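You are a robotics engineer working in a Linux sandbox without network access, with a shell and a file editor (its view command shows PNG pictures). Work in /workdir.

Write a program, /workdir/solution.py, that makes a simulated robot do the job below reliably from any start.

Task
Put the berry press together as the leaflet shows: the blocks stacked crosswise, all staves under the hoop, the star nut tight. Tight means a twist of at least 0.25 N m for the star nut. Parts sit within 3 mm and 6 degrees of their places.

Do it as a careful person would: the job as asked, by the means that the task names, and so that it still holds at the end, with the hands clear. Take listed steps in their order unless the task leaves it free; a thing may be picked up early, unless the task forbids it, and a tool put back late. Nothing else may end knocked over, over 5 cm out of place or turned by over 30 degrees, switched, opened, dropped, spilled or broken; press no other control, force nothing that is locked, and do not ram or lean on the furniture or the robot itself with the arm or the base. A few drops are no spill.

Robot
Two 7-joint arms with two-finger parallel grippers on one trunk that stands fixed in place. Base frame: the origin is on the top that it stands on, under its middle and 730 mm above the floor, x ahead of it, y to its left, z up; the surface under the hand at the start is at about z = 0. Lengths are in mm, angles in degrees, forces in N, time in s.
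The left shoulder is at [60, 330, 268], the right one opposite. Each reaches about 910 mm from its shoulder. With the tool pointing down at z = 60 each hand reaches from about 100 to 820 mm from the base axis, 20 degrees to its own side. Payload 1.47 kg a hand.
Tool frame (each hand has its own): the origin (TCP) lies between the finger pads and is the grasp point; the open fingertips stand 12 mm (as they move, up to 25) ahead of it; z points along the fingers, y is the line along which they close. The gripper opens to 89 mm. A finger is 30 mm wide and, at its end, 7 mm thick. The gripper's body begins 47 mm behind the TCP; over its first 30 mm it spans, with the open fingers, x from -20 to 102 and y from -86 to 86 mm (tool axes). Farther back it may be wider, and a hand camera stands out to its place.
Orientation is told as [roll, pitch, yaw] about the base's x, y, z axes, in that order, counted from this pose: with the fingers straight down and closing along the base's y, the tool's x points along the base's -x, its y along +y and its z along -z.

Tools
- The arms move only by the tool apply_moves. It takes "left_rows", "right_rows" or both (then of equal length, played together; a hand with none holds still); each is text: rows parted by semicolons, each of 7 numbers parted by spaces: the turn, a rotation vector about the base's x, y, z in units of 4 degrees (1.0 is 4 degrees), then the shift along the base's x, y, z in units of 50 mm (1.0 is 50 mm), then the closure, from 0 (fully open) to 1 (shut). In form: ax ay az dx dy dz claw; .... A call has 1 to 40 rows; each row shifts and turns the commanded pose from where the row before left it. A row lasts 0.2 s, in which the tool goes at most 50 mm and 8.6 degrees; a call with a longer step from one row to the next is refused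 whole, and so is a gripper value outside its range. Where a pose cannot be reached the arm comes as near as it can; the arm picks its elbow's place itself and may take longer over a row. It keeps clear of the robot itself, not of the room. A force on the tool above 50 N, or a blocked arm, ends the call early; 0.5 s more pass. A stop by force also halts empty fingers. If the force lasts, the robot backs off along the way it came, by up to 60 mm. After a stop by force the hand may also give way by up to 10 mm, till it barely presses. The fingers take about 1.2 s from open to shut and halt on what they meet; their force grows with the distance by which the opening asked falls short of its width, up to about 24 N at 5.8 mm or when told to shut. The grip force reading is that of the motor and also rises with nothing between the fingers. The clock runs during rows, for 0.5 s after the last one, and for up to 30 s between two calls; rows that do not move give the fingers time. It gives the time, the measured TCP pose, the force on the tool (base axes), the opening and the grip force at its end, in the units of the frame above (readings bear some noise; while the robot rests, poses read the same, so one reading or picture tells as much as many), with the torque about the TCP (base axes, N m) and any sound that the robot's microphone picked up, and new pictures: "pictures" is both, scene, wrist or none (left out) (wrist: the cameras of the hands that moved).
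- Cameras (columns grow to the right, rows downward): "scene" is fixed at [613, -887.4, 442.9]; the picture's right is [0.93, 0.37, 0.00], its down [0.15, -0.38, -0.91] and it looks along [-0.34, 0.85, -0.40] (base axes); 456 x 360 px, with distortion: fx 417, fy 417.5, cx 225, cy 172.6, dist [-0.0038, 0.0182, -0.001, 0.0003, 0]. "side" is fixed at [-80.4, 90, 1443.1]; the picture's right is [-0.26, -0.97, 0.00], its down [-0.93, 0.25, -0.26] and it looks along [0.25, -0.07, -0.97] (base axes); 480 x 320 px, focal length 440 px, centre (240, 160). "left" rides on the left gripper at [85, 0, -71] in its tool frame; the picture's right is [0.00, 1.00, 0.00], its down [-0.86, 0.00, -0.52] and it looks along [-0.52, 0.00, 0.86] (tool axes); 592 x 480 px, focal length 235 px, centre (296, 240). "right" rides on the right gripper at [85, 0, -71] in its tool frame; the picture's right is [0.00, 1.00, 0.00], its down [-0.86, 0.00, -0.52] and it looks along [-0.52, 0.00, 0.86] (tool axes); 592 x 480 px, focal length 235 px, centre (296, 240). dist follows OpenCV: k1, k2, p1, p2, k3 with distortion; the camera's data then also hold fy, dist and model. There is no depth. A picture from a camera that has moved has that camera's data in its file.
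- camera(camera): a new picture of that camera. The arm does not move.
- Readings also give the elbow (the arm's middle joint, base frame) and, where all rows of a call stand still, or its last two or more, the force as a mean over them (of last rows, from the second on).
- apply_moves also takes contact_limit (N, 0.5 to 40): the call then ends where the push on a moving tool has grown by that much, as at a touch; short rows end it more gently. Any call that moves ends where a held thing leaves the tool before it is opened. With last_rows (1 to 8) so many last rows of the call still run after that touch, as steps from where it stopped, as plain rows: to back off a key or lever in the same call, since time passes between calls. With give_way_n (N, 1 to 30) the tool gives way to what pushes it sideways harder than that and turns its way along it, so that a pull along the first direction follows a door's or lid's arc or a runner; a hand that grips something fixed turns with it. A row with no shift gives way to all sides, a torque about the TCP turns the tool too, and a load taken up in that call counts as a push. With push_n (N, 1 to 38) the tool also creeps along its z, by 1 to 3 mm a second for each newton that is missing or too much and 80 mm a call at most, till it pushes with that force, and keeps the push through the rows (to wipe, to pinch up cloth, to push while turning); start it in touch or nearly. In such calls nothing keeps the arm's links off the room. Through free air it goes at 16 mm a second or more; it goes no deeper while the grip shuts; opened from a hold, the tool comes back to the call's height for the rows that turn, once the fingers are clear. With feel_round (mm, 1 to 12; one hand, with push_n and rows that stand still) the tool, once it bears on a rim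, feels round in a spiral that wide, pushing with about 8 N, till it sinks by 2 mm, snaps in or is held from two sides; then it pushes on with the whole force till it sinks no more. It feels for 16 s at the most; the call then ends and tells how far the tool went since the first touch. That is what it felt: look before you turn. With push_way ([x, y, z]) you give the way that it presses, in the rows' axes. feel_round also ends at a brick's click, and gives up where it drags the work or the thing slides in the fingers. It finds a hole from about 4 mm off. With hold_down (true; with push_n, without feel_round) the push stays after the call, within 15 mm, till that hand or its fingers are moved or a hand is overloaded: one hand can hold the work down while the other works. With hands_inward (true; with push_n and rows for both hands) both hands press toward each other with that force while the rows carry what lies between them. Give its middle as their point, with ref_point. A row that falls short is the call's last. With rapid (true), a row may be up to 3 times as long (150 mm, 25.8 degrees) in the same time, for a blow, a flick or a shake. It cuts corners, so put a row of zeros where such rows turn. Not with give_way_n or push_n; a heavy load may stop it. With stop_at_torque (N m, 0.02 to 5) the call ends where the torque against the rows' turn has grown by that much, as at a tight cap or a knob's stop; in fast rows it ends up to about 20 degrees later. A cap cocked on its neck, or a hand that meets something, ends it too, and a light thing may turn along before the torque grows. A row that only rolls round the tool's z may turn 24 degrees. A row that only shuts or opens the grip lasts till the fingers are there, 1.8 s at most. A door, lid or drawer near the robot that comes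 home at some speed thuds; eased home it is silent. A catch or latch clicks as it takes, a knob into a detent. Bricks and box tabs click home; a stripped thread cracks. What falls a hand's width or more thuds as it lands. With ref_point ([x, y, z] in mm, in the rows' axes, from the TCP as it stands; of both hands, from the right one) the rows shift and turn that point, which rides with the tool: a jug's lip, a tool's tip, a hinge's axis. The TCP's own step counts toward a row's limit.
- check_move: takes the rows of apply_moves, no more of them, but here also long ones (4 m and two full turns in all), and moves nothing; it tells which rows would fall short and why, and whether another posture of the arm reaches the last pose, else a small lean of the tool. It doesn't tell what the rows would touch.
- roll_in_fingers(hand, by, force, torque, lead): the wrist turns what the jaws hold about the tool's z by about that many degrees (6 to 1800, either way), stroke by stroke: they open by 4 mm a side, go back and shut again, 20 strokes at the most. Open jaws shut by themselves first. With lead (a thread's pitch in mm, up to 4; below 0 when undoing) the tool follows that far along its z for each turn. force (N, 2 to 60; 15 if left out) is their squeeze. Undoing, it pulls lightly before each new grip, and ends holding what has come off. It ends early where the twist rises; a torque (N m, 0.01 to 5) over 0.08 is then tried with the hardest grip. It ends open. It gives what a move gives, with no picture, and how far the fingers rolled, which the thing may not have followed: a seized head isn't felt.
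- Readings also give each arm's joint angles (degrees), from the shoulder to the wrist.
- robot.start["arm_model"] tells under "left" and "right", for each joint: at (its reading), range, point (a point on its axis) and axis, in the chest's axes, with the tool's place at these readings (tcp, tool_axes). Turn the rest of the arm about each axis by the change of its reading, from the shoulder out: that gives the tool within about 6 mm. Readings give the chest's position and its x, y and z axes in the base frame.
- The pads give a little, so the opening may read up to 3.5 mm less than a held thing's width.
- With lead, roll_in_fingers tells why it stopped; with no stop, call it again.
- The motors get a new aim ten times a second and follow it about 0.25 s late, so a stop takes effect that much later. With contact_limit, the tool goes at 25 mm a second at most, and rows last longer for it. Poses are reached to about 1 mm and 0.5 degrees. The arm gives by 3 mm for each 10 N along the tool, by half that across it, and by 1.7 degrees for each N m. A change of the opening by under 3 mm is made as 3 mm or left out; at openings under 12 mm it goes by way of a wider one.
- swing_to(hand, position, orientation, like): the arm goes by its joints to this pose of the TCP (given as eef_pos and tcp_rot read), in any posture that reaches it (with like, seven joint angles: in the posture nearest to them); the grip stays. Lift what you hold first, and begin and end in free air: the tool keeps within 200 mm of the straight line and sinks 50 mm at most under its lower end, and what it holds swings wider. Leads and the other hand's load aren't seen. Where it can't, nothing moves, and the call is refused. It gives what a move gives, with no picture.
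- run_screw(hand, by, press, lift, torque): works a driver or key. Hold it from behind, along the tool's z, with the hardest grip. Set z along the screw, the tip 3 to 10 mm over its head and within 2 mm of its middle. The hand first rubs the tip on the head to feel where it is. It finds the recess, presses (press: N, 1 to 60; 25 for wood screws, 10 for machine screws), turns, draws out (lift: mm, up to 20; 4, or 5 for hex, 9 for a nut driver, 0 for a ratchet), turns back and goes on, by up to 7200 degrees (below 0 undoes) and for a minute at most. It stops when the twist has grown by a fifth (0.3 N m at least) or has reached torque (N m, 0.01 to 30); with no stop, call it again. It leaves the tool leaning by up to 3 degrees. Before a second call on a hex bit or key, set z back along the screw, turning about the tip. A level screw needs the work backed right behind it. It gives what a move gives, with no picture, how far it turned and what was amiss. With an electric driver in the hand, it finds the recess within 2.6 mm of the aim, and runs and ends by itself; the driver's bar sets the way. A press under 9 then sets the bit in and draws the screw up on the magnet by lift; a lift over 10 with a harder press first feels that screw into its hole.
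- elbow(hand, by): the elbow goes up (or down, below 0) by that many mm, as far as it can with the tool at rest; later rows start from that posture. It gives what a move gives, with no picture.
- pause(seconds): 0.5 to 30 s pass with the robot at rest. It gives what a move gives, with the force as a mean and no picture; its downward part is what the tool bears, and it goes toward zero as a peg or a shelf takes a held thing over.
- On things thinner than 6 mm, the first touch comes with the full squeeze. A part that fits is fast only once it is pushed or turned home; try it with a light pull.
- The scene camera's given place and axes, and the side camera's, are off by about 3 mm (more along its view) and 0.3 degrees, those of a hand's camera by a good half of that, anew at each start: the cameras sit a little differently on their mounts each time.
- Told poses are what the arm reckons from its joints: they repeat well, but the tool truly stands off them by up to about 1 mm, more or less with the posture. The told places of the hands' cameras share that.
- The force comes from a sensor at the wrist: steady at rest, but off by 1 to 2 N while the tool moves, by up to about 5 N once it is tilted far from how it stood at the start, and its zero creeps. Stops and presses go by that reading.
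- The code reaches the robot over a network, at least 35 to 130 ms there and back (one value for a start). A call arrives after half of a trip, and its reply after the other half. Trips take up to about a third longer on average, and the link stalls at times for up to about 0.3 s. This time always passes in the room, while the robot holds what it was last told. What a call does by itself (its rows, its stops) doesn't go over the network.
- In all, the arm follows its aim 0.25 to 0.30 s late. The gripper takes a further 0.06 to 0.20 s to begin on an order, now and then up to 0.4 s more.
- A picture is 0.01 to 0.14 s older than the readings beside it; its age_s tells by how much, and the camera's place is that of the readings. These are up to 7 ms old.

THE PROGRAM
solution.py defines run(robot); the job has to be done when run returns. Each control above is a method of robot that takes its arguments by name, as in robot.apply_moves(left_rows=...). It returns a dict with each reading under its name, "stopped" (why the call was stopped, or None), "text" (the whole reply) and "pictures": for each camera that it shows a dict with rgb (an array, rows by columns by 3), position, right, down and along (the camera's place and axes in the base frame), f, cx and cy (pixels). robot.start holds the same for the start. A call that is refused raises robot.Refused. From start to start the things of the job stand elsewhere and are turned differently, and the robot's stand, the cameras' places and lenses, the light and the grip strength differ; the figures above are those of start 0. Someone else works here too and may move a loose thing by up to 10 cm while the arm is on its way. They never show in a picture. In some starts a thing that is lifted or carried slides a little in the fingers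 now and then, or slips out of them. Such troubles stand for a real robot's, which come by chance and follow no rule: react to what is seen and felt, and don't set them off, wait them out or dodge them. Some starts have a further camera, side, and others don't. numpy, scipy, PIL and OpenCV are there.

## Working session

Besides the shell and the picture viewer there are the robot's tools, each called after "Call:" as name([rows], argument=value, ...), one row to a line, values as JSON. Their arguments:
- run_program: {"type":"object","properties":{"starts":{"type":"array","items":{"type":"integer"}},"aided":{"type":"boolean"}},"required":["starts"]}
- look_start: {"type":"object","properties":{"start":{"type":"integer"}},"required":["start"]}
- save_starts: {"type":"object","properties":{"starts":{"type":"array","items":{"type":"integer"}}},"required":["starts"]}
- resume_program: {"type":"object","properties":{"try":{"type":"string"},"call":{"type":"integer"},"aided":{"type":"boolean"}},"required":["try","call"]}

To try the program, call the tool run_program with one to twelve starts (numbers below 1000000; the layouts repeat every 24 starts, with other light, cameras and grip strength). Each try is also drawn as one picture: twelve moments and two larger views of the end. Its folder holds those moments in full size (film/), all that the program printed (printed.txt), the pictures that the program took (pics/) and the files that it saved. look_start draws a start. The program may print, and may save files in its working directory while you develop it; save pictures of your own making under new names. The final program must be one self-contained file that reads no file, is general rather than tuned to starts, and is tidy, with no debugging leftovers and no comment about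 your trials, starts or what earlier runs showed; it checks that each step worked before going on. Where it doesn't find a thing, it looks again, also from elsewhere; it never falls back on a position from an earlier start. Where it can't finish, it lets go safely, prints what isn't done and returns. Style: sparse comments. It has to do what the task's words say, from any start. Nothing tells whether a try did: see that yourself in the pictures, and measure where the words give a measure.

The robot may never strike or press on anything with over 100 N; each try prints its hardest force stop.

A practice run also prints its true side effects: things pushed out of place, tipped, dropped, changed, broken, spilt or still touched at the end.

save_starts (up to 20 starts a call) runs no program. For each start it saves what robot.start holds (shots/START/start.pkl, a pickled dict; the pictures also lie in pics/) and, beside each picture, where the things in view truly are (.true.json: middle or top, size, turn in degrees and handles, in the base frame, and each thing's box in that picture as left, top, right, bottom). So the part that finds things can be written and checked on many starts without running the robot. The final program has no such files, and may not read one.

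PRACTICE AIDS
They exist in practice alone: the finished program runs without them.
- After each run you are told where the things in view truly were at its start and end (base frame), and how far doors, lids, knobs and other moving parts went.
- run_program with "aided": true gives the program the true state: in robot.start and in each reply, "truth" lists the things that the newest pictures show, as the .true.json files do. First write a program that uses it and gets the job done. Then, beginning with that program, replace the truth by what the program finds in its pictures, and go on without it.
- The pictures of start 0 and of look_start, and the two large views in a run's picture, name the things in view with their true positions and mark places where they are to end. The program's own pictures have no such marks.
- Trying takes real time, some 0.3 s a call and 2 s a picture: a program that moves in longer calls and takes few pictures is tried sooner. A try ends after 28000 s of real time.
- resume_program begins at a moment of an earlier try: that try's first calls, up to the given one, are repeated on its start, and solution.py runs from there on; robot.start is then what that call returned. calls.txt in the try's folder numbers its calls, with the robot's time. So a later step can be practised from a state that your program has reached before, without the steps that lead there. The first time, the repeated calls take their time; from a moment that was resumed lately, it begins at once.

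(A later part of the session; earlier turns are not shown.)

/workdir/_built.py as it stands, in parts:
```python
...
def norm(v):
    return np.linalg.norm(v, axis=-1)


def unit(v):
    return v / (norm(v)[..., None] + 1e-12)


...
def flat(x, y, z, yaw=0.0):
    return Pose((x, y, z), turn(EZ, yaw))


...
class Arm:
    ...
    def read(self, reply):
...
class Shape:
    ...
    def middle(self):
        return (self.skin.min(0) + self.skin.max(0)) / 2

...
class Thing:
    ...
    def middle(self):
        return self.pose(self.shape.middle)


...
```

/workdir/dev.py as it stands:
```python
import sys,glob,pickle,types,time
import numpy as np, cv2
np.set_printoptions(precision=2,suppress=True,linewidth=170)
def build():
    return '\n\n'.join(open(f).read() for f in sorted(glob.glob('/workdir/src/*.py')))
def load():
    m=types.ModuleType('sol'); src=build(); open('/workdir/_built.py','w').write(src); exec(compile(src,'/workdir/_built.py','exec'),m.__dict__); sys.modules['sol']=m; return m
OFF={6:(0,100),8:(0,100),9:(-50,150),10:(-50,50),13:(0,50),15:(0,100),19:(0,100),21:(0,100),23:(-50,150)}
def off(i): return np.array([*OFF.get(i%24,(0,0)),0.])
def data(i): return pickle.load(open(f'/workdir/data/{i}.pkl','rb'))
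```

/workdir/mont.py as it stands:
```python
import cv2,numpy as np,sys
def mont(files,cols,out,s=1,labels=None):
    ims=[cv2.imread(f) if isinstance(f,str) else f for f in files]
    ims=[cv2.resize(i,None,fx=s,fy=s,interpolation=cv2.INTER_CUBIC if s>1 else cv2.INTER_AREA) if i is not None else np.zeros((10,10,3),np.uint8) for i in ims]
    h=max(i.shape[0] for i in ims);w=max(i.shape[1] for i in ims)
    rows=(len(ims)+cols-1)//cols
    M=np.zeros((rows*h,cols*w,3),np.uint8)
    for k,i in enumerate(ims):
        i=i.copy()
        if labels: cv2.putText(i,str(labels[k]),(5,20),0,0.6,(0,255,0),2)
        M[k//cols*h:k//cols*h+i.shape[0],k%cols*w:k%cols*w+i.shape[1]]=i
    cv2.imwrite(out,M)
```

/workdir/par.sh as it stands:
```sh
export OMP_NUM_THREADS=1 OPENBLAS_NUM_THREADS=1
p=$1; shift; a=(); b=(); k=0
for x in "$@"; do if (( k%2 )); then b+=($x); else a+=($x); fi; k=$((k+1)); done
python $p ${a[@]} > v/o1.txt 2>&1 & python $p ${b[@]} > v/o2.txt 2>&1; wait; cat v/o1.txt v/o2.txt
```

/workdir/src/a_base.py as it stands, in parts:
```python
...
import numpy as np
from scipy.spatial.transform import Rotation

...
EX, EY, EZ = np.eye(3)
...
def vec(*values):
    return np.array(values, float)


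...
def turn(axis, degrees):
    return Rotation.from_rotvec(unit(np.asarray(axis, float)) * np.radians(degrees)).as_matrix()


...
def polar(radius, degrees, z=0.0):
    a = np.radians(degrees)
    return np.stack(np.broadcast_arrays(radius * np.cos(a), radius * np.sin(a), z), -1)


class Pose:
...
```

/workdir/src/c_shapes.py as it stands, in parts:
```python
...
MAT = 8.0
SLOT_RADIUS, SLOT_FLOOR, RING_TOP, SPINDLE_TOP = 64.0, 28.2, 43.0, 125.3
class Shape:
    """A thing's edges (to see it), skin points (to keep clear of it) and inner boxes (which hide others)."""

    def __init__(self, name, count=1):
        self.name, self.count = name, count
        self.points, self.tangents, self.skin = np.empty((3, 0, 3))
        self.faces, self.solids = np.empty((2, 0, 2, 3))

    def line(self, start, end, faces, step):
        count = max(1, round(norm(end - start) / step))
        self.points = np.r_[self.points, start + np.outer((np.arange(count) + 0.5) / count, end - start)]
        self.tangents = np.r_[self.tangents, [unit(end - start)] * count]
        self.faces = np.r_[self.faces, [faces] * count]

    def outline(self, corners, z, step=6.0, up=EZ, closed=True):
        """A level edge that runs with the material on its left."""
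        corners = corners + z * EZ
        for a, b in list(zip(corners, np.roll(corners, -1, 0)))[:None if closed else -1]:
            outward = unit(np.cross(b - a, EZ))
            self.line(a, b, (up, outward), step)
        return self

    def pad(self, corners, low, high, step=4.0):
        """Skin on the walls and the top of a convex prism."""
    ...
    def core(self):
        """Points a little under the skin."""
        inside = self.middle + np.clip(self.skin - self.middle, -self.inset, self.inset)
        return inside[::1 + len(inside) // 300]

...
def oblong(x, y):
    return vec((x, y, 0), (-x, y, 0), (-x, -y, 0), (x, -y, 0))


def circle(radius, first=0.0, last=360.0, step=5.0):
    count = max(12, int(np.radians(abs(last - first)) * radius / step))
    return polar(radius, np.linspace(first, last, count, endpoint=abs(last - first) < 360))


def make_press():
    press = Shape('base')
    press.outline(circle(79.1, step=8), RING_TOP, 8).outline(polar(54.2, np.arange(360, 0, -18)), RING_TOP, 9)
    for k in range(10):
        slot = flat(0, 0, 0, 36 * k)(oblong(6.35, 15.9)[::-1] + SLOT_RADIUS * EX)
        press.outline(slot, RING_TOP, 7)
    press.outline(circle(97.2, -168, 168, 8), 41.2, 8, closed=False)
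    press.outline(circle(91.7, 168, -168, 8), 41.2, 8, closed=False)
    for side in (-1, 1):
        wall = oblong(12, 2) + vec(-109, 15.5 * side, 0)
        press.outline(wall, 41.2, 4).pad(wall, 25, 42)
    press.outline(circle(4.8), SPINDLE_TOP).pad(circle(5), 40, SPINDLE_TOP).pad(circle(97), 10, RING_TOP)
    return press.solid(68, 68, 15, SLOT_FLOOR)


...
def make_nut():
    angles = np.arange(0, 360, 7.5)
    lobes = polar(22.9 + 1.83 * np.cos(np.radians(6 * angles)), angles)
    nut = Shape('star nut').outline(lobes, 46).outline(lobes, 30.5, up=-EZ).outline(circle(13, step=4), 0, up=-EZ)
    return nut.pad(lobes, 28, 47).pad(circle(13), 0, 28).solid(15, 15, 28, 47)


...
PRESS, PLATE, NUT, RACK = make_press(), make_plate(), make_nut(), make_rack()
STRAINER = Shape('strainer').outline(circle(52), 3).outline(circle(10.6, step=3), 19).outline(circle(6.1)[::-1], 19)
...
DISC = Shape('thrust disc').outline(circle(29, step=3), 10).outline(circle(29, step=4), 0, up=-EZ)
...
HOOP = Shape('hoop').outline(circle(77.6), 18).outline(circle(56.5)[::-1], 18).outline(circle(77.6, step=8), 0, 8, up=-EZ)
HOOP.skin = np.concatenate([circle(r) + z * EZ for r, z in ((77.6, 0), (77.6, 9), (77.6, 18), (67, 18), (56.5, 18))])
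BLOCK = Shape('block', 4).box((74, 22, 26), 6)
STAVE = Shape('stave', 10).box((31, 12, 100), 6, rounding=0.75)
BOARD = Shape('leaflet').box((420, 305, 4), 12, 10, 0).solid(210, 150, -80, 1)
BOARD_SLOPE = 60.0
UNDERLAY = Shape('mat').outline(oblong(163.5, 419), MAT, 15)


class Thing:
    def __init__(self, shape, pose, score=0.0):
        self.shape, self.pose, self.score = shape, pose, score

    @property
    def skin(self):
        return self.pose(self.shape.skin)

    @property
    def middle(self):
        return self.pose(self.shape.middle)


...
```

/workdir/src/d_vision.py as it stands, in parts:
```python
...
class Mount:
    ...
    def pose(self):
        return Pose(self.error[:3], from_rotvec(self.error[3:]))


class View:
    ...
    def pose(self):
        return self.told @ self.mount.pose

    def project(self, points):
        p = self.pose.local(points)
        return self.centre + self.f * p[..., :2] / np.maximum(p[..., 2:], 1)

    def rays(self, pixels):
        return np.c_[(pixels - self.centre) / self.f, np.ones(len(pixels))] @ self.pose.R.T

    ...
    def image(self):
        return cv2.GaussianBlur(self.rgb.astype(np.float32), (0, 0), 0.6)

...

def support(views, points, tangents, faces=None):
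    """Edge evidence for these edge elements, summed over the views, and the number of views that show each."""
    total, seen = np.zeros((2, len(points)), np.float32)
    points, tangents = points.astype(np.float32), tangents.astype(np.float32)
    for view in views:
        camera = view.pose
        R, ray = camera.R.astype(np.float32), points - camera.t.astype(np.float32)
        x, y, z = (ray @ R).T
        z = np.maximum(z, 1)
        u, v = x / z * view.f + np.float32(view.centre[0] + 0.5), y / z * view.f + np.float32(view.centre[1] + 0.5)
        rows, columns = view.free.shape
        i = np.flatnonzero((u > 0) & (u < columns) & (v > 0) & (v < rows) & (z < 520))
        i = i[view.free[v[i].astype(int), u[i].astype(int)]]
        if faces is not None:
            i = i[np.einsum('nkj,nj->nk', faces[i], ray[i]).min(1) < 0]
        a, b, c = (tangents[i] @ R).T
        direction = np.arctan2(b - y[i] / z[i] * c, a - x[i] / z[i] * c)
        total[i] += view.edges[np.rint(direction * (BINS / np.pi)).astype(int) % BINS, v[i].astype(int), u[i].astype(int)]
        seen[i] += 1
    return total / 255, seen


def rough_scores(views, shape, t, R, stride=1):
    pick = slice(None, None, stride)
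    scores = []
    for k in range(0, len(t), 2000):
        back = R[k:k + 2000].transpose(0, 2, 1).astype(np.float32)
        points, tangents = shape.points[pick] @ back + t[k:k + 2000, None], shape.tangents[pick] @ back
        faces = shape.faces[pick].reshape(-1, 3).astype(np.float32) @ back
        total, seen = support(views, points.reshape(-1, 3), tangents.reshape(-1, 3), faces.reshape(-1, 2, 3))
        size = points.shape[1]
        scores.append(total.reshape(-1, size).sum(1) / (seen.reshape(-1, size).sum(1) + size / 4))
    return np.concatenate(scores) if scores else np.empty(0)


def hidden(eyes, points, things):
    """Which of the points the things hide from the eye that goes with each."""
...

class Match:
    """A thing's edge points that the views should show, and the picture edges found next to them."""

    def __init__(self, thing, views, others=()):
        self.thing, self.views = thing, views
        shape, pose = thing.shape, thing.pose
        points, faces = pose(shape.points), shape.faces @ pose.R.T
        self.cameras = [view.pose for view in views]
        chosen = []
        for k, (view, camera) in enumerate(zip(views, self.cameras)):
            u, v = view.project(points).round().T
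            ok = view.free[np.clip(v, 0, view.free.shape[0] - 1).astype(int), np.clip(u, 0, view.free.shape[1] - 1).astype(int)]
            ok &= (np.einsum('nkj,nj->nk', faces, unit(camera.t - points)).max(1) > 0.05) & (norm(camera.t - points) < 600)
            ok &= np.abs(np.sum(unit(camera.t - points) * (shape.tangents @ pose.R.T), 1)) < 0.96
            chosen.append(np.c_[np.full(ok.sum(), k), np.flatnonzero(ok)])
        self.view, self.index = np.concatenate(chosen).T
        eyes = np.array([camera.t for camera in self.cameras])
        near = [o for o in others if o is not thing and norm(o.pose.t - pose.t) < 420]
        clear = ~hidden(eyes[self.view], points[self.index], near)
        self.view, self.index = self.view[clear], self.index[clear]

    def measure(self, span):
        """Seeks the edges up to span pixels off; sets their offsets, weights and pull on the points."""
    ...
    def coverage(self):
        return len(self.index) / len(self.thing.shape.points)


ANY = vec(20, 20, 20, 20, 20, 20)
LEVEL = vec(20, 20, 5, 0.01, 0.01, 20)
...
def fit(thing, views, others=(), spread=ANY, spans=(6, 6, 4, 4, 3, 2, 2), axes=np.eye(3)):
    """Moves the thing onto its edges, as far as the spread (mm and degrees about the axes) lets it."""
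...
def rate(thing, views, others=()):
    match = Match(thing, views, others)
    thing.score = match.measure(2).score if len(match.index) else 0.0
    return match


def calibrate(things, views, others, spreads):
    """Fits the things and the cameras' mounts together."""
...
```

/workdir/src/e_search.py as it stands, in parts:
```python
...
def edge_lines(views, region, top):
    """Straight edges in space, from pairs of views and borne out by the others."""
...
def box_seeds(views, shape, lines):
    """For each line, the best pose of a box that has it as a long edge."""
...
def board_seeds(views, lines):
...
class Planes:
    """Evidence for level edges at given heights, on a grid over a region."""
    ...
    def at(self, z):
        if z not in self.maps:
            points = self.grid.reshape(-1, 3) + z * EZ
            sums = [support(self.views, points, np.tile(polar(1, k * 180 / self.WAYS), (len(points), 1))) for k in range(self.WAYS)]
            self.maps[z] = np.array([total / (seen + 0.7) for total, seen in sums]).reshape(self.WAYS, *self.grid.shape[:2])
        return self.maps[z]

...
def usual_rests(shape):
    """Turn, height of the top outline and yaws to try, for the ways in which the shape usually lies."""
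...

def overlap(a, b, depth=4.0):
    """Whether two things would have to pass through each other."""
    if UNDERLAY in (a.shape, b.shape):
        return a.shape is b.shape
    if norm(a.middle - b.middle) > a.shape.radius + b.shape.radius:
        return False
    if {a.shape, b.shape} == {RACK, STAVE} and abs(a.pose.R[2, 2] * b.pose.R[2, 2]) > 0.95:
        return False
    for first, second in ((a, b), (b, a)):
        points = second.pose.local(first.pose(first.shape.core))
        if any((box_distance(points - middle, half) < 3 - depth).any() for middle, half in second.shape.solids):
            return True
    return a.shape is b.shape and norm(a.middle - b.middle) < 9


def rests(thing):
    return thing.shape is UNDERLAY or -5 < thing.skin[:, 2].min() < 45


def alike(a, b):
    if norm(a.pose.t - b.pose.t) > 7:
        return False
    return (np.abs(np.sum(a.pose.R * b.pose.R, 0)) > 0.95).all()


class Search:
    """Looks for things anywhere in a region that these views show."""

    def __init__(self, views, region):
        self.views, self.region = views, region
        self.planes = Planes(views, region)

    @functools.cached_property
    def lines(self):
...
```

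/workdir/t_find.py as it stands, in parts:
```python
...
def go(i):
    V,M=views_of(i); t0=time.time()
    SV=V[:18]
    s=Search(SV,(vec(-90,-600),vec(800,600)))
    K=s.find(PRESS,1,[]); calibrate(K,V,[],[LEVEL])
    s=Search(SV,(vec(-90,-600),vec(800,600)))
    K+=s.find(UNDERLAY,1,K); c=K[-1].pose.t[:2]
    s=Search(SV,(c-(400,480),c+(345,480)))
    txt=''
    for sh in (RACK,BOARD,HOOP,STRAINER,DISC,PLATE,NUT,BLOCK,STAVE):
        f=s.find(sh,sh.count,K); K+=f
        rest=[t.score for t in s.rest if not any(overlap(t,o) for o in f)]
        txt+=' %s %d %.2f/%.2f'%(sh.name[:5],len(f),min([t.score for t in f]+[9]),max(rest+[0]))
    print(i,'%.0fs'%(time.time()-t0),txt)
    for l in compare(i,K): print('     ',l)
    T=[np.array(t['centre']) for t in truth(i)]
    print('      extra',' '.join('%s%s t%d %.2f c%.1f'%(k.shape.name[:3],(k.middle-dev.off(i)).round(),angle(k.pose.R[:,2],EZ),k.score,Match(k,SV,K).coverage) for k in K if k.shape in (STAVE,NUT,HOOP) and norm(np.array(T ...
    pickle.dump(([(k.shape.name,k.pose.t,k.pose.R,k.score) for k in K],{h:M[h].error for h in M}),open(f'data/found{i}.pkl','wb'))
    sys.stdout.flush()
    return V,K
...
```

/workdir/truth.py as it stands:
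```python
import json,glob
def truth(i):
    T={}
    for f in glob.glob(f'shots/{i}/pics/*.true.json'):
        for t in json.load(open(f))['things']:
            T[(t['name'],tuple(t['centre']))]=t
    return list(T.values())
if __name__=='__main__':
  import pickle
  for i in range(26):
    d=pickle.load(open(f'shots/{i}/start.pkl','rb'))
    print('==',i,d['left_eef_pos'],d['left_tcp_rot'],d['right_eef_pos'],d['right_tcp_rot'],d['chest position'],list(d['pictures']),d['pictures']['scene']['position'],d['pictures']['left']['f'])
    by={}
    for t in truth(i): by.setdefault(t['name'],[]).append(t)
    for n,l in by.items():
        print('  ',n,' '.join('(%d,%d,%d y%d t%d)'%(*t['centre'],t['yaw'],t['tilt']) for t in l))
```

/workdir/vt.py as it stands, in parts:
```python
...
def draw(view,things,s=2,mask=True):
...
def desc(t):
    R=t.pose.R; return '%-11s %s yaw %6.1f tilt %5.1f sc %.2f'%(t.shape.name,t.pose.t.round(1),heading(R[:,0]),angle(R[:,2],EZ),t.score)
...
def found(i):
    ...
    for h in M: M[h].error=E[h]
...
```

View /workdir/v/a.png

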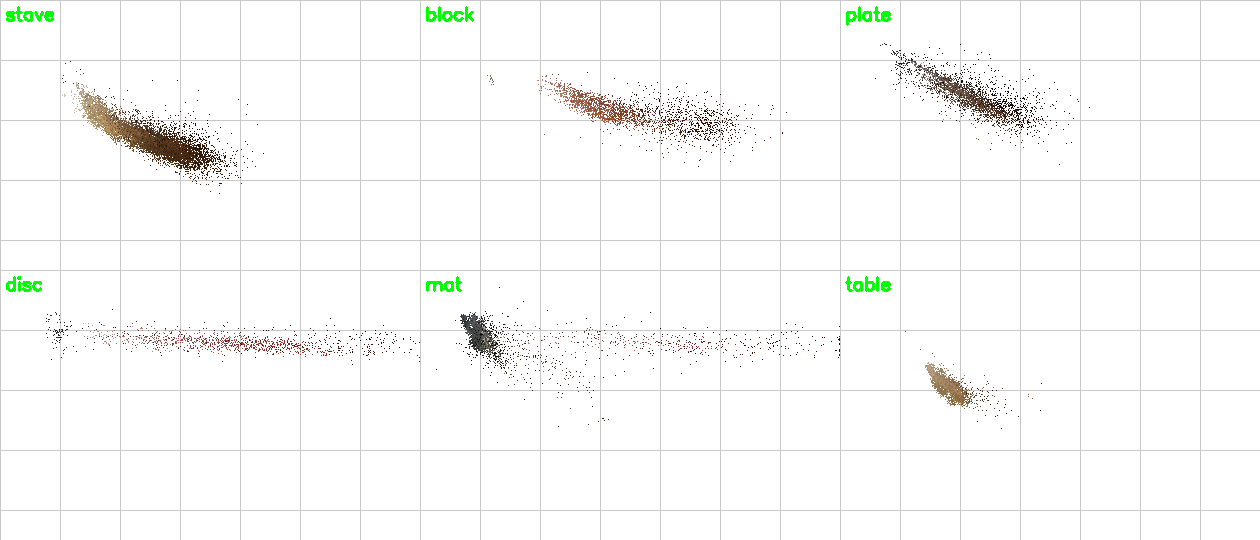

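```bash
cd /workdir && python - <<'E'
s=open('src/c_shapes.py').read()
s=s.replace("""    def __init__(self, name, count=1):
        self.name, self.count = name, count
""","""    def __init__(self, name, count=1, hues=None):
        self.name, self.count, self.hues = name, count, hues
""")
s=s.replace("Shape('block', 4)","Shape('block', 4, (5, 33))").replace("Shape('stave', 10)","Shape('stave', 10, (22, 75))")
open('src/c_shapes.py','w').write(s)
s=open('src/d_vision.py').read()
s=s.replace("""    def rays(self, pixels):""","""    def shows(self, points):
        u, v = np.clip(self.project(points).round(), 0, vec(*self.free.shape[::-1]) - 1).astype(int).T
        return self.free[v, u] & (norm(self.pose.t - points) < 600)

    def rays(self, pixels):""")
s=s.replace("""            u, v = view.project(points).round().T
            ok = view.free[np.clip(v, 0, view.free.shape[0] - 1).astype(int), np.clip(u, 0, view.free.shape[1] - 1).astype(int)]
            ok &= (np.einsum('nkj,nj->nk', faces, unit(camera.t - points)).max(1) > 0.05) & (norm(camera.t - points) < 600)
""","""            ok = view.shows(points) & (np.einsum('nkj,nj->nk', faces, unit(camera.t - points)).max(1) > 0.05)
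""")
s=s.replace("""    thing.score = match.measure(2).score if len(match.index) else 0.0
    return match
""","""    thing.score = match.measure(2).score * tint(thing, views, others) if len(match.index) else 0.0
    return match


def tint(thing, views, others):
    \"\"\"The share of the thing's inside that has its hue in the pictures.\"\"\"
    if thing.shape.hues is None:
        return 1.0
    points, eyes, places, colours = thing.pose(thing.shape.core[::7]), [], [], []
    for view in views:
        shown = points[view.shows(points)]
        u, v = view.project(shown).round().astype(int).T
        eyes.append(np.broadcast_to(view.pose.t, shown.shape))
        places.append(shown)
        colours.append(view.image[v, u])
    r, g, b = np.concatenate(colours)[~hidden(np.concatenate(eyes), np.concatenate(places), around(thing, others))].T
    hue = np.degrees(np.arctan2(g - b, r - g))
    right = (hue > thing.shape.hues[0]) & (hue < thing.shape.hues[1]) & (r - b > 0.07 * (r + g + b))
    return min(1.0, right.sum() / (0.9 * len(right) + 1))
""")
s=s.replace("""        near = [o for o in others if o is not thing and norm(o.pose.t - pose.t) < 420]
        clear = ~hidden(eyes[self.view], points[self.index], near)""","""        clear = ~hidden(eyes[self.view], points[self.index], around(thing, others))""")
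s=s.replace("""class Match:""","""def around(thing, others):
    return [o for o in others if o is not thing and norm(o.pose.t - thing.pose.t) < 220 + o.shape.radius]


class Match:""")
open('src/d_vision.py','w').write(s)
s=open('src/c_shapes.py').read()
s=s.replace("UNDERLAY = Shape('mat').outline(oblong(163.5, 419), MAT, 15)","UNDERLAY = Shape('mat').outline(oblong(163.5, 419), MAT, 15).pad(oblong(163.5, 419), MAT, MAT, 100)")
open('src/c_shapes.py','w').write(s)
s=open('t_find.py').read()
s=s.replace("k.shape.name[:3]","k.shape.name[:4]").replace("(STAVE,NUT,HOOP)","(STAVE,NUT)")
open('t_find.py','w').write(s)
E
time bash par.sh t_find.py $(seq 0 23) | cut -c1-220 | sed 's/ rack.*half/ half/'
```

```text
0 20s  half  2 0.77/0.40 star  1 0.51/0.23 block 4 0.70/0.00 stave 10 0.68/0.54
      extra star[ 282. -263.   31.] t3 0.51 c3.6 stav[ 499. -353.   56.] t179 0.71 c3.4 stav[ 470. -450.   57.] t179 0.70 c2.3
2 20s  half  2 0.80/0.37 star  1 0.54/0.00 block 4 0.73/0.00 stave 10 0.63/0.48
      extra star[ 436. -315.   33.] t1 0.54 c4.2 stav[ 292. -285.   57.] t179 0.71 c3.1 stav[ 505. -404.   57.] t0 0.68 c3.5
4 24s  half  2 0.67/0.37 star  1 0.49/0.23 block 4 0.68/0.00 stave 10 0.60/0.48
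      extra star[ 265. -260.   31.] t2 0.49 c3.1 stav[ 469. -450.   57.] t0 0.63 c2.2 stav[ 504. -320.   57.] t0 0.61 c3.6
6 23s  half  2 0.72/0.37 star  1 0.45/0.00 block 4 0.66/0.00 stave 10 0.63/0.45
      extra star[ 280. -244.   30.] t3 0.45 c5.4 stav[ 470. -450.   57.] t0 0.67 c3.1 stav[ 506. -364.   57.] t0 0.63 c3.8
8 23s  half  2 0.77/0.41 star  1 0.46/0.00 block 4 0.74/0.00 stave 10 0.70/0.48
      extra star[ 284. -265.   30.] t3 0.46 c5.7 stav[ 471. -451.   57.] t0 0.71 c3.1 stav[ 520. -498.   49.] t0 0.70 c3.8
10 26s  half  2 0.83/0.40 star  1 0.49/0.00 block 4 0.56/0.00 stave 10 0.71/0.51
      extra star[ 303. -231.   31.] t3 0.49 c3.7 stav[ 471. -398.   58.] t0 0.72 c2.8 stav[ 479. -487.   57.] t0 0.71 c3.2
12 24s  half  2 0.81/0.38 star  1 0.52/0.00 block 4 0.72/0.00 stave 10 0.62/0.44
      extra star[ 285. -247.   31.] t1 0.52 c4.3 stav[ 499. -390.   56.] t0 0.67 c3.1 stav[ 506. -446.   56.] t0 0.66 c2.9
14 25s  half  2 0.66/0.40 star  1 0.50/0.24 block 4 0.57/0.00 stave 10 0.60/0.49
      block [158. 283.  18.] y-120 t10 err [-0.4 -3.   2.4] dtilt -1.8 sc 0.63
      block [162.   2.  18.] y147 t9 err [ 0.4 -1.8  4.6] dtilt -1.7 sc 0.65
      block [ 113. -155.   13.] y23 t0 err [ 1.5 -1.9  5.4] dtilt 81.0 sc 0.57
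      extra star[ 290. -265.   31.] t3 0.50 c3.6 stav[ 179. -470.   58.] t0 0.76 c1.3 stav[ 504. -391.   57.] t0 0.70 c3.3
16 24s  half  2 0.80/0.37 star  1 0.52/0.00 block 4 0.71/0.00 stave 10 0.70/0.50
      extra star[ 298. -244.   32.] t1 0.52 c4.8 stav[ 580. -331.   14.] t90 0.78 c4.0 stav[ 503. -388.   57.] t0 0.70 c3.9
18 23s  half  2 0.86/0.39 star  1 0.54/0.23 block 4 0.73/0.00 stave 10 0.72/0.52
      extra star[ 297. -244.   31.] t1 0.54 c4.7 stav[ 470. -397.   57.] t0 0.74 c2.6 stav[ 470. -451.   57.] t0 0.72 c1.9
20 27s  half  2 0.82/0.39 star  1 0.58/0.24 block 4 0.72/0.00 stave 10 0.70/0.48
      extra star[ 215. -479.   30.] t2 0.58 c1.7 stav[ 469. -450.   57.] t179 0.73 c2.2 stav[ 307. -504.   49.] t0 0.70 c3.9
22 25s  half  2 0.82/0.39 star  1 0.45/0.25 block 4 0.78/0.00 stave 10 0.65/0.48
      extra star[ 269. -227.   31.] t3 0.45 c4.1 stav[ 568. -479.    4.] t90 0.73 c3.7 stav[ 495. -427.   57.] t0 0.67 c3.1
1 19s  half  2 0.84/0.39 star  1 0.50/0.24 block 4 0.78/0.00 stave 10 0.68/0.50
      extra star[ 302. -212.   31.] t0 0.50 c5.9 stav[ 573. -477.    4.] t90 0.80 c3.8 stav[ 470. -396.   57.] t0 0.68 c2.6
3 23s  half  2 0.85/0.42 star  0 9.00/0.25 block 4 0.74/0.00 stave 10 0.69/0.52
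      extra stav[ 265. -235.   57.] t0 0.78 c3.0 stav[ 224. -493.   57.] t0 0.69 c1.0
5 24s  half  2 0.70/0.38 star  1 0.50/0.00 block 4 0.69/0.00 stave 10 0.68/0.49
      extra star[ 282. -235.   30.] t3 0.50 c4.5 stav[ 584. -508.    4.] t89 0.81 c4.3 stav[ 443. -474.   57.] t0 0.69 c2.9
7 24s  half  2 0.77/0.41 star  1 0.54/0.00 block 4 0.49/0.00 stave 10 0.50/0.49
      extra star[ 297. -244.   32.] t1 0.54 c4.7 stav[ 493. -473.   57.] t0 0.70 c2.8 stav[ 560. -289.   16.] t100 0.50 c3.8
9 23s  half  2 0.73/0.40 star  1 0.47/0.21 block 4 0.63/0.00 stave 10 0.66/0.56
      half plate [226. 481.  16.] y-153 t0 err [-0.3 -0.5  5. ] dtilt 0.4 sc 0.79
      block [109. 431.  18.] y-122 t9 err [ 0.4 -1.1  4.9] dtilt 0.3 sc 0.76
      block [ 163. -196.   21.] y-1 t0 err [ 0.1 -1.8 -2.4] dtilt 5.2 sc 0.63
      stave [328. 513.  50.] y80 t0 err [-1.6 -0.7  4.5] dtilt 0.9 sc 0.68
      stave [382. 512.  50.] y10 t0 err [-2.   0.4  3.4] dtilt 0.9 sc 0.66
      extra star[ 297. -244.   30.] t2 0.47 c3.6 stav[ 554. -327.   30.] t54 0.78 c5.9 stav[ 225. -467.   56.] t0 0.72 c1.6
11 24s  half  2 0.75/0.37 star  1 0.52/0.00 block 4 0.68/0.22 stave 10 0.68/0.46
      extra star[ 298. -246.   32.] t2 0.52 c4.8 stav[ 571. -349.   15.] t90 0.77 c4.0 stav[ 505. -438.   57.] t179 0.68 c3.4
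13 25s  half  2 0.80/0.40 star  1 0.51/0.22 block 4 0.77/0.00 stave 10 0.69/0.50
      extra star[ 298. -243.   30.] t3 0.51 c6.2 stav[ 571. -403.    6.] t91 0.78 c3.1 stav[ 495. -489.   56.] t0 0.69 c3.2
15 24s  half  2 0.80/0.43 star  1 0.61/0.00 block 4 0.74/0.00 stave 10 0.64/0.42
      extra star[ 185. -484.   31.] t3 0.61 c1.9 stav[ 471. -397.   57.] t0 0.69 c2.7 stav[ 492. -491.   57.] t179 0.66 c3.2
17 24s  half  2 0.65/0.39 star  1 0.42/0.21 block 4 0.71/0.00 stave 10 0.59/0.48
      extra star[ 271. -220.   29.] t4 0.42 c4.4 stav[ 199. -487.   57.] t0 0.70 c1.6 stav[ 498. -478.   57.] t0 0.59 c3.0
19 21s  half  2 0.58/0.39 star  1 0.47/0.00 block 4 0.66/0.00 stave 10 0.59/0.50
      extra star[ 291. -271.   32.] t2 0.47 c6.2 stav[ 586. -327.    7.] t89 0.71 c5.2 stav[ 504. -484.   58.] t0 0.63 c4.0
21 25s  half  2 0.80/0.40 star  1 0.53/0.23 block 4 0.73/0.00 stave 10 0.64/0.40
      extra star[ 297. -245.   32.] t2 0.53 c6.4 stav[ 583. -446.    4.] t90 0.78 c3.7 stav[ 507. -372.   57.] t0 0.70 c3.7
23 26s  half  2 0.83/0.42 star  1 0.48/0.00 block 4 0.64/0.00 stave 10 0.68/0.53
      extra star[ 300. -270.   31.] t3 0.48 c3.7 stav[ 572. -513.    5.] t90 0.82 c4.2 stav[ 499. -398.   57.] t0 0.76 c3.8
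real	4m45.821s
user	9m23.459s
sys	0m1.069s
```

```bash
cd /workdir && python - <<'E'
from vt import *
ims=[]
V,K=found(3)
for k in (7,9,11,15,17,0): ims.append(draw(V[k],K,s=1,mask=False))
mont(ims,3,'v/a.png')
E
```

```text
(no output)
```

View /workdir/v/a.png

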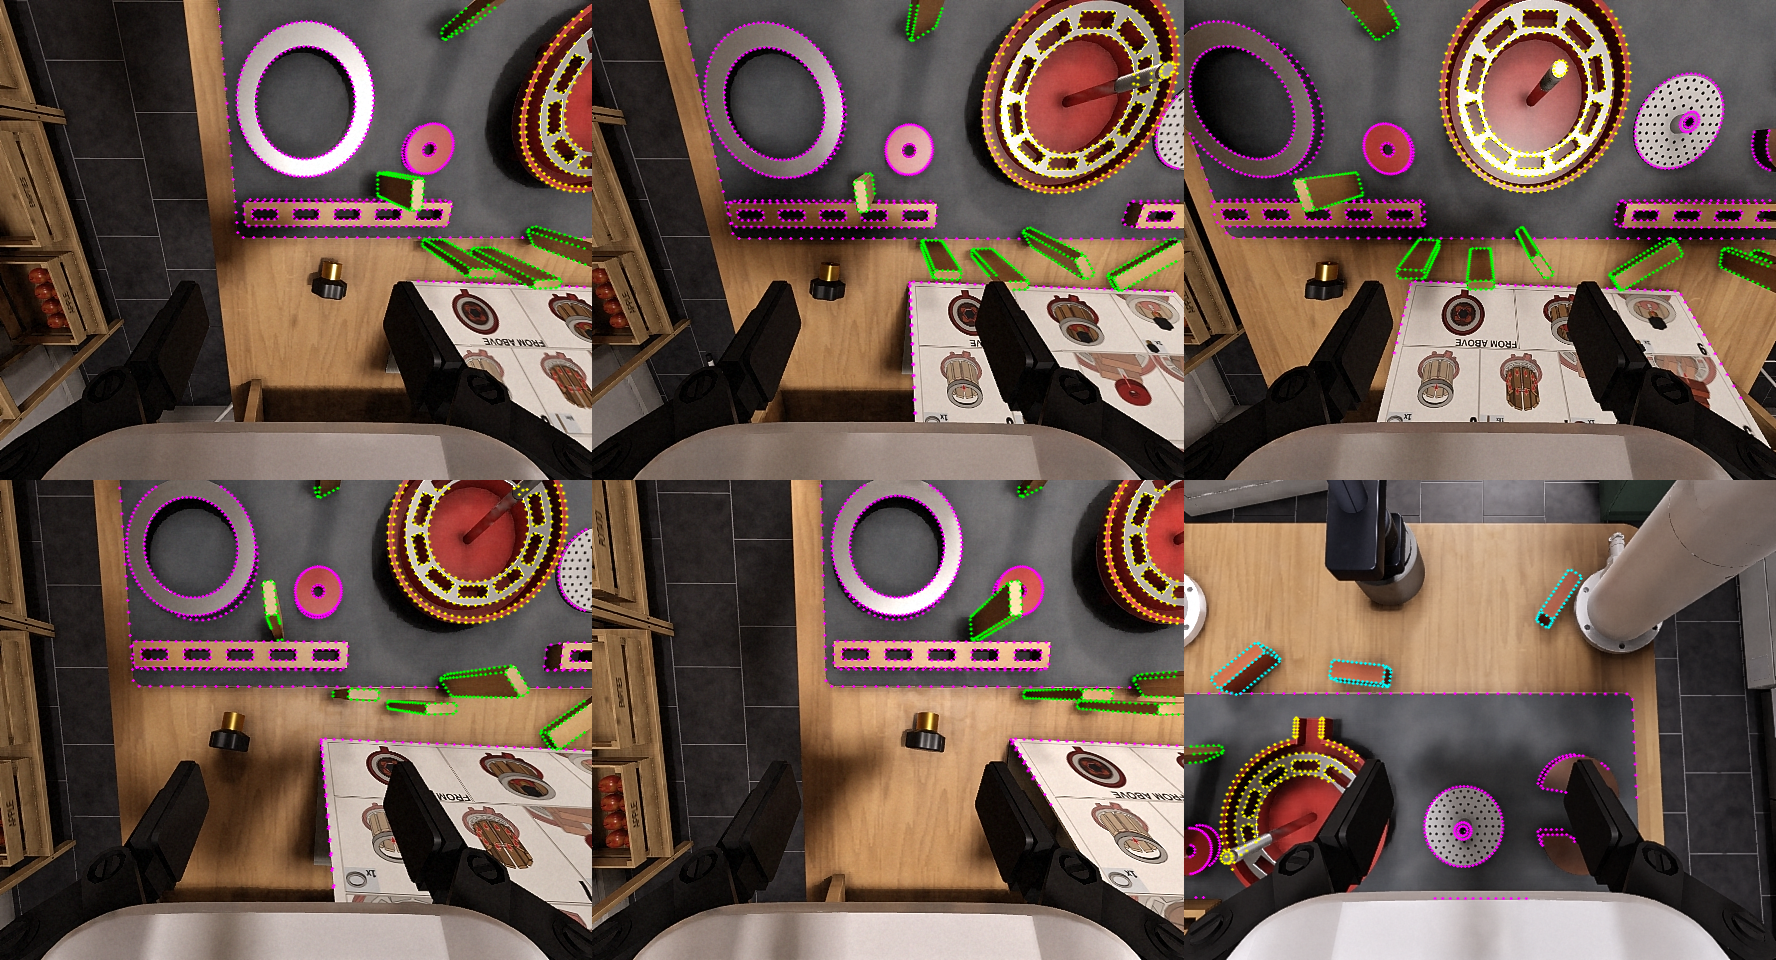

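```bash
cd /workdir && python - <<'E'
s=open('src/c_shapes.py').read()
s=s.replace("""        self.faces, self.solids = np.empty((2, 0, 2, 3))

    def line(self, start, end, faces, step):
""","""        self.faces, self.solids = np.empty((2, 0, 2, 3))
        self.smooth = np.empty(0, bool)

    def line(self, start, end, faces, step, smooth=False):
""")
s=s.replace("""        self.faces = np.r_[self.faces, [faces] * count]
""","""        self.faces = np.r_[self.faces, [faces] * count]
        self.smooth = np.r_[self.smooth, [smooth] * count]

    def wall(self, corners, low, high, step=5.0):
        \"\"\"A round wall, which shows an edge only where it turns away from the eye.\"\"\"
        outward = unit(np.cross(np.roll(corners, -1, 0) - corners, EZ))
        for corner, faces in zip(corners, zip(np.roll(outward, 1, 0), outward)):
            self.line(corner + low * EZ, corner + high * EZ, faces, step, smooth=True)
        return self
""")
s=s.replace("""    return nut.pad(lobes, 28, 47)""","""    nut.wall(circle(13, step=4), 1, 21, 4).wall(polar(24.6, np.arange(0, 360, 60)), 32, 45, 4)
    return nut.pad(lobes, 28, 47)""")
s=s.replace("press.outline(circle(4.8), SPINDLE_TOP)","press.wall(circle(4.9), 50, SPINDLE_TOP - 2, 8).outline(circle(4.8), SPINDLE_TOP)")
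open('src/c_shapes.py','w').write(s)
s=open('src/d_vision.py').read()
s=s.replace("""            ok = view.shows(points) & (np.einsum('nkj,nj->nk', faces, unit(camera.t - points)).max(1) > 0.05)
""","""            facing = np.einsum('nkj,nj->nk', faces, unit(camera.t - points))
            ok = view.shows(points) & np.where(shape.smooth, facing.prod(1) < 0, facing.max(1) > 0.05)
""")
s=s.replace("def support(views, points, tangents, faces=None):","def support(views, points, tangents, faces=None, smooth=None):")
s=s.replace("""            i = i[np.einsum('nkj,nj->nk', faces[i], ray[i]).min(1) < 0]
""","""            first, second = np.einsum('nkj,nj->kn', faces[i], ray[i]) < 0
            i = i[np.where(smooth[i], first ^ second, first | second)]
""")
s=s.replace("""        total, seen = support(views, points.reshape(-1, 3), tangents.reshape(-1, 3), faces.reshape(-1, 2, 3))""",
"""        smooth = np.tile(shape.smooth[pick], len(back))
        total, seen = support(views, points.reshape(-1, 3), tangents.reshape(-1, 3), faces.reshape(-1, 2, 3), smooth)""")
s=s.replace("return len(self.index) / len(self.thing.shape.points)","return len(self.index) / np.sum(~self.thing.shape.smooth)")
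open('src/d_vision.py','w').write(s)
s=open('src/e_search.py').read()
s=s[:s.index("class Search:")]+'''def polish(thing, views, others):
    """Tries the poses next to this one in which a box matches nearly as well."""
    k = int(thing.shape.half.argmax())
    along, wide, thick = np.roll(np.eye(3), -k, 0)
    tries = [Pose(R=turn(along, a)) for a in (90, 25, -25)] + [Pose(5 * s * way) for s in (-1, 1) for way in (along, wide, thick)]
    for change in tries:
        rival = Thing(thing.shape, thing.pose @ change)
        fit(rival, views, [o for o in others if o is not thing], spans=(5, 4, 3, 2, 2))
        if rival.score > thing.score + 0.01 and rests(rival):
            thing.pose, thing.score = rival.pose, rival.score


class Search:
    """Looks for things anywhere in a region that these views show."""

    def __init__(self, views, region):
        self.views, self.region = views, region
        self.planes = Planes(views, region)

    @functools.cached_property
    def lines(self):
        return edge_lines(self.views, self.region, 290)

    def seeds(self, shape):
        if shape is BOARD:
            return board_seeds(self.views, self.lines)
        seeds = [seed for R, z, yaws in usual_rests(shape) for seed in self.planes.seeds(shape, R, z, yaws, 20 * shape.count)]
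        if shape in (BLOCK, STAVE):
            seeds += box_seeds(self.views, shape, self.lines[self.lines[:, :, 2].max(1) < 135])
        return seeds

    def stray_seeds(self, shape, known):
        """Poses, lying any way round, where there are edges that no known thing accounts for."""
        grid, busy = self.planes.grid, self.planes.at(20).max(0)
        taken = np.concatenate([t.pose(t.shape.points) if t.shape is UNDERLAY else t.skin for t in known] + [STAND])
        busy = cv2.GaussianBlur(busy * (cKDTree(taken[:, :2]).query(grid[..., :2])[0] > 10), (0, 0), 6)
        i, j = np.nonzero(busy == cv2.dilate(busy, np.ones((17, 17))))
        turns = np.array([turn(EZ, yaw) @ R for R in odd_rests(shape) for yaw in range(0, 360, 15)])
        centres = -turns @ shape.middle
        centres[:, 2] = 4 - (turns[:, 2] @ shape.skin.T).min(1)
        steps = vec(*itertools.product(range(-16, 17, 4), range(-16, 17, 4), [0]))
        seeds = []
        for k in np.argsort(-busy[i, j])[:10]:
            spot = grid[i[k], j[k]]
            views = sorted((v for v in self.views if v.shows(spot[None])[0]), key=lambda v: norm(v.pose.t - spot))[:4]
            t, R = (spot + steps[:, None] + centres).reshape(-1, 3), np.tile(turns, (len(steps), 1, 1))
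            scores = rough_scores(views, shape, t, R, 1 + len(shape.points) // 70)
            seeds += [Thing(shape, Pose(t[n], R[n]), scores[n]) for n in np.argsort(-scores)[:12]]
        return seeds

    def choose(self, seeds, count, known):
        """The best matches, count at the most, that leave room for the known things and each other."""
        tried, found = [], []
        for seed in sorted(seeds, key=lambda thing: -thing.score):
            if len(tried) >= 10 + 12 * count or seed.score < 0.25:
                break
            crowd = sum(norm(seed.pose.t - other.pose.t) < 20 for other in tried)
            if crowd < 4 and not any(alike(seed, other) for other in tried) and not any(overlap(seed, other, 6) for other in known):
                tried.append(seed)
        for thing in tried:
            fit(thing, self.views, known, LEVEL if thing.shape in (PRESS, UNDERLAY) else ANY)
        tried = [t for t in tried if t.shape is BOARD or (t.pose.t[:2] == np.clip(t.pose.t[:2], *self.region)).all()]
        while len(found) < count:
            tried = [t for t in tried if t.score > 0.2 and rests(t) and not any(overlap(t, other) for other in found[-1:] or known)]
            for thing in tried:
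                if found and norm(thing.pose.t - found[-1].pose.t) < 150:
                    rate(thing, self.views, known + found)
            best = max(tried, key=lambda thing: thing.score, default=None)
            if best is not None and best.shape in (BLOCK, STAVE):
                polish(best, self.views, known + found)
            if best is None or best.score < best.shape.convincing:
                break
            found.append(best)
        self.rest = tried
        return found

    def find(self, shape, count, known):
        found = self.choose(self.seeds(shape), count, known)
        if len(found) < count and odd_rests(shape):
            found += self.choose(self.stray_seeds(shape, known + found), count - len(found), known + found)
        return found
'''
s=s.replace("""def overlap(a, b""","""def odd_rests(shape):
    tilts = {NUT: (0, 75, 90, 180), STRAINER: (0, 15, 155), HOOP: (0, 15, 180), DISC: (0, 20, 90), PLATE: (0, 15)}
    return [turn(EY, tilt) for tilt in tilts.get(shape, ())]


def overlap(a, b""")
open('src/e_search.py','w').write(s)
s=open('src/c_shapes.py').read()
s=s.replace("""    def __init__(self, name, count=1, hues=None):
        self.name, self.count, self.hues = name, count, hues
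""","""    def __init__(self, name, count=1, hues=None, convincing=0.5):
        self.name, self.count, self.hues, self.convincing = name, count, hues, convincing
""")
s=s.replace("Shape('star nut')","Shape('star nut', convincing=0.35)").replace("Shape('stave', 10, (22, 75))","Shape('stave', 10, (22, 75), 0.55)")
s=s.replace("""

class Thing:""","""


def make_stand():
    \"\"\"Skin points of the robot's camera mast and of the feet of its arms.\"\"\"
    stand = Shape('stand').pad(circle(46), 0, 55).pad(oblong(74, 26) - 6 * EX, 60, 105, 6).pad(circle(30) - 30 * EX, 100, 300, 8)
    for y in (-330, 330):
        stand.pad(circle(64) + (60, y, 0), 0, 13).pad(circle(50) + (60, y, 0), 13, 200, 6)
    return stand.skin


STAND = make_stand()


class Thing:""")
open('src/c_shapes.py','w').write(s)
s=open('src/a_base.py').read()
s=s.replace("from scipy.spatial.transform","from scipy.spatial import cKDTree\nfrom scipy.spatial.transform")
open('src/a_base.py','w').write(s)
s=open('t_find.py').read()
s=s.replace("""    print(i,'%.0fs'""","""    calibrate(K,V,K,[LEVEL if k.shape in (PRESS,UNDERLAY) else ANY for k in K])
    for k in K:
        rate(k,SV,K)
        if k.shape is BLOCK: polish(k,SV,K)
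    print(i,'%.0fs'""")
open('t_find.py','w').write(s)
E
time bash par.sh t_find.py 3 7 9 10 14 17 | cut -c1-220 | sed 's/ rack.*half/ half/'
```

```text
3 31s  half  2 0.86/0.42 star  1 0.43/0.34 block 4 0.74/0.00 stave 10 0.70/0.52
      extra star[ 569. -358.   20.] t69 0.44 c4.4 stav[ 265. -235.   56.] t0 0.78 c3.0 stav[ 224. -494.   56.] t0 0.69 c1.2
9 26s  half  2 0.74/0.40 star  1 0.44/0.24 block 4 0.63/0.00 stave 10 0.66/0.56
      extra star[ 297. -245.   31.] t1 0.45 c4.2 stav[ 554. -327.   31.] t54 0.79 c5.9 stav[ 225. -467.   56.] t0 0.71 c1.6
14 28s  half  2 0.70/0.40 star  1 0.46/0.27 block 4 0.67/0.00 stave 9 0.58/0.54
      block [ 191. -372.   21.] y176 t0 err [0.5 0.7 0.6] dtilt 4.1 sc 0.75
      MISSING stave [464.  -2.  58.] t0
      extra star[ 290. -267.   32.] t2 0.47 c4.3 stav[ 181. -471.   58.] t0 0.76 c1.3 stav[ 506. -392.   57.] t0 0.71 c3.3
7 27s  half  2 0.77/0.42 star  1 0.48/0.00 block 3 0.53/0.49 stave 9 0.64/0.51
      MISSING block [ 201. -419.   21.] t0
      extra star[ 297. -244.   33.] t0 0.49 c5.6 stav[ 493. -473.   57.] t0 0.70 c2.8
10 28s  half  2 0.83/0.45 star  1 0.46/0.00 block 4 0.56/0.00 stave 10 0.71/0.51
      extra star[ 303. -232.   33.] t1 0.46 c4.2 stav[ 471. -398.   58.] t0 0.72 c2.8 stav[ 479. -487.   58.] t0 0.71 c3.2
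17 31s  half  2 0.65/0.39 star  1 0.39/0.22 block 4 0.72/0.00 stave 10 0.59/0.48
      extra star[ 271. -220.   31.] t2 0.36 c5.1 stav[ 199. -487.   57.] t0 0.70 c1.6 stav[ 498. -478.   56.] t0 0.59 c3.3
real	1m27.440s
user	2m50.481s
sys	0m0.479s
```

```bash
cd /workdir && cat > t1.py <<'E'
from vt import *
ims=[]
for i,sh,c,yaw in ((7,BLOCK,(201,-419,21),None),(10,BLOCK,None,None),(14,STAVE,(464,-2,58),None),(7,STAVE,(561,-288,15),0)):
    V,K=found(i); SV=V[:18]
    if c is None: th=min([k for k in K if k.shape is sh],key=lambda k:k.score)
    elif yaw is not None:
        s=Search(SV,(vec(*c[:2])-100,vec(*c[:2])+100)); L=[t for t in s.seeds(sh) if norm(t.pose.t-c)<15]
        for t in L: fit(t,SV,K)
        th=max(L,key=lambda t:Match(t,SV,K).measure(2).score)
    else:
        t=min(truth(i),key=lambda t:norm(np.array(t['centre'])-c)); th=Thing(sh,flat(*t['centre'],t['yaw'])); fit(th,SV,K)
    print(i,desc(th),'edge %.2f'%Match(th,SV,K).measure(2).score,'tint %.2f'%tint(th,SV,K))
    for v in sorted(SV,key=lambda v:-len(Match(th,[v],K).index))[:5]:
        u,w=(v.project(th.middle[None])[0]*3).astype(int)
        ims.append(cv2.copyMakeBorder(draw(v,[th],s=3),170,170,170,170,0)[w:w+340,u:u+340])
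mont(ims,5,'v/a.png')
E
python t1.py
```

```text
7 block       [ 201.1 -418.1   20. ] yaw  170.4 tilt   0.4 sc 0.49 edge 0.80 tint 0.61
10 block       [ -26.8 -241.4   13.5] yaw  139.4 tilt   1.4 sc 0.56 edge 0.67 tint 0.82
14 stave       [464.2  -2.3  57. ] yaw  -96.9 tilt   0.1 sc 0.73 edge 0.73 tint 1.00
7 stave       [ 560.  -288.8   15.6] yaw  -89.1 tilt 101.8 sc 0.50 edge 0.80 tint 0.62Traceback (most recent call last):
  File "/workdir/t1.py", line 16, in <module>
    mont(ims,5,'v/a.png')
    ~~~~^^^^^^^^^^^^^^^^^
  File "/workdir/mont.py", line 4, in mont
    ims=[cv2.resize(i,None,fx=s,fy=s,interpolation=cv2.INTER_CUBIC if s>1 else cv2.INTER_AREA) if i is not None else np.zeros((10,10,3),np.uint8) for i in ims]
         ~~~~~~~~~~^^^^^^^^^^^^^^^^^^^^^^^^^^^^^^^^^^^^^^^^^^^^^^^^^^^^^^^^^^^^^^^^^^^^^^^^^^^
cv2.error: OpenCV(4.12.0) /io/opencv/modules/imgproc/src/resize.cpp:4208: error: (-215:Assertion failed) !ssize.empty() in function 'resize'
```

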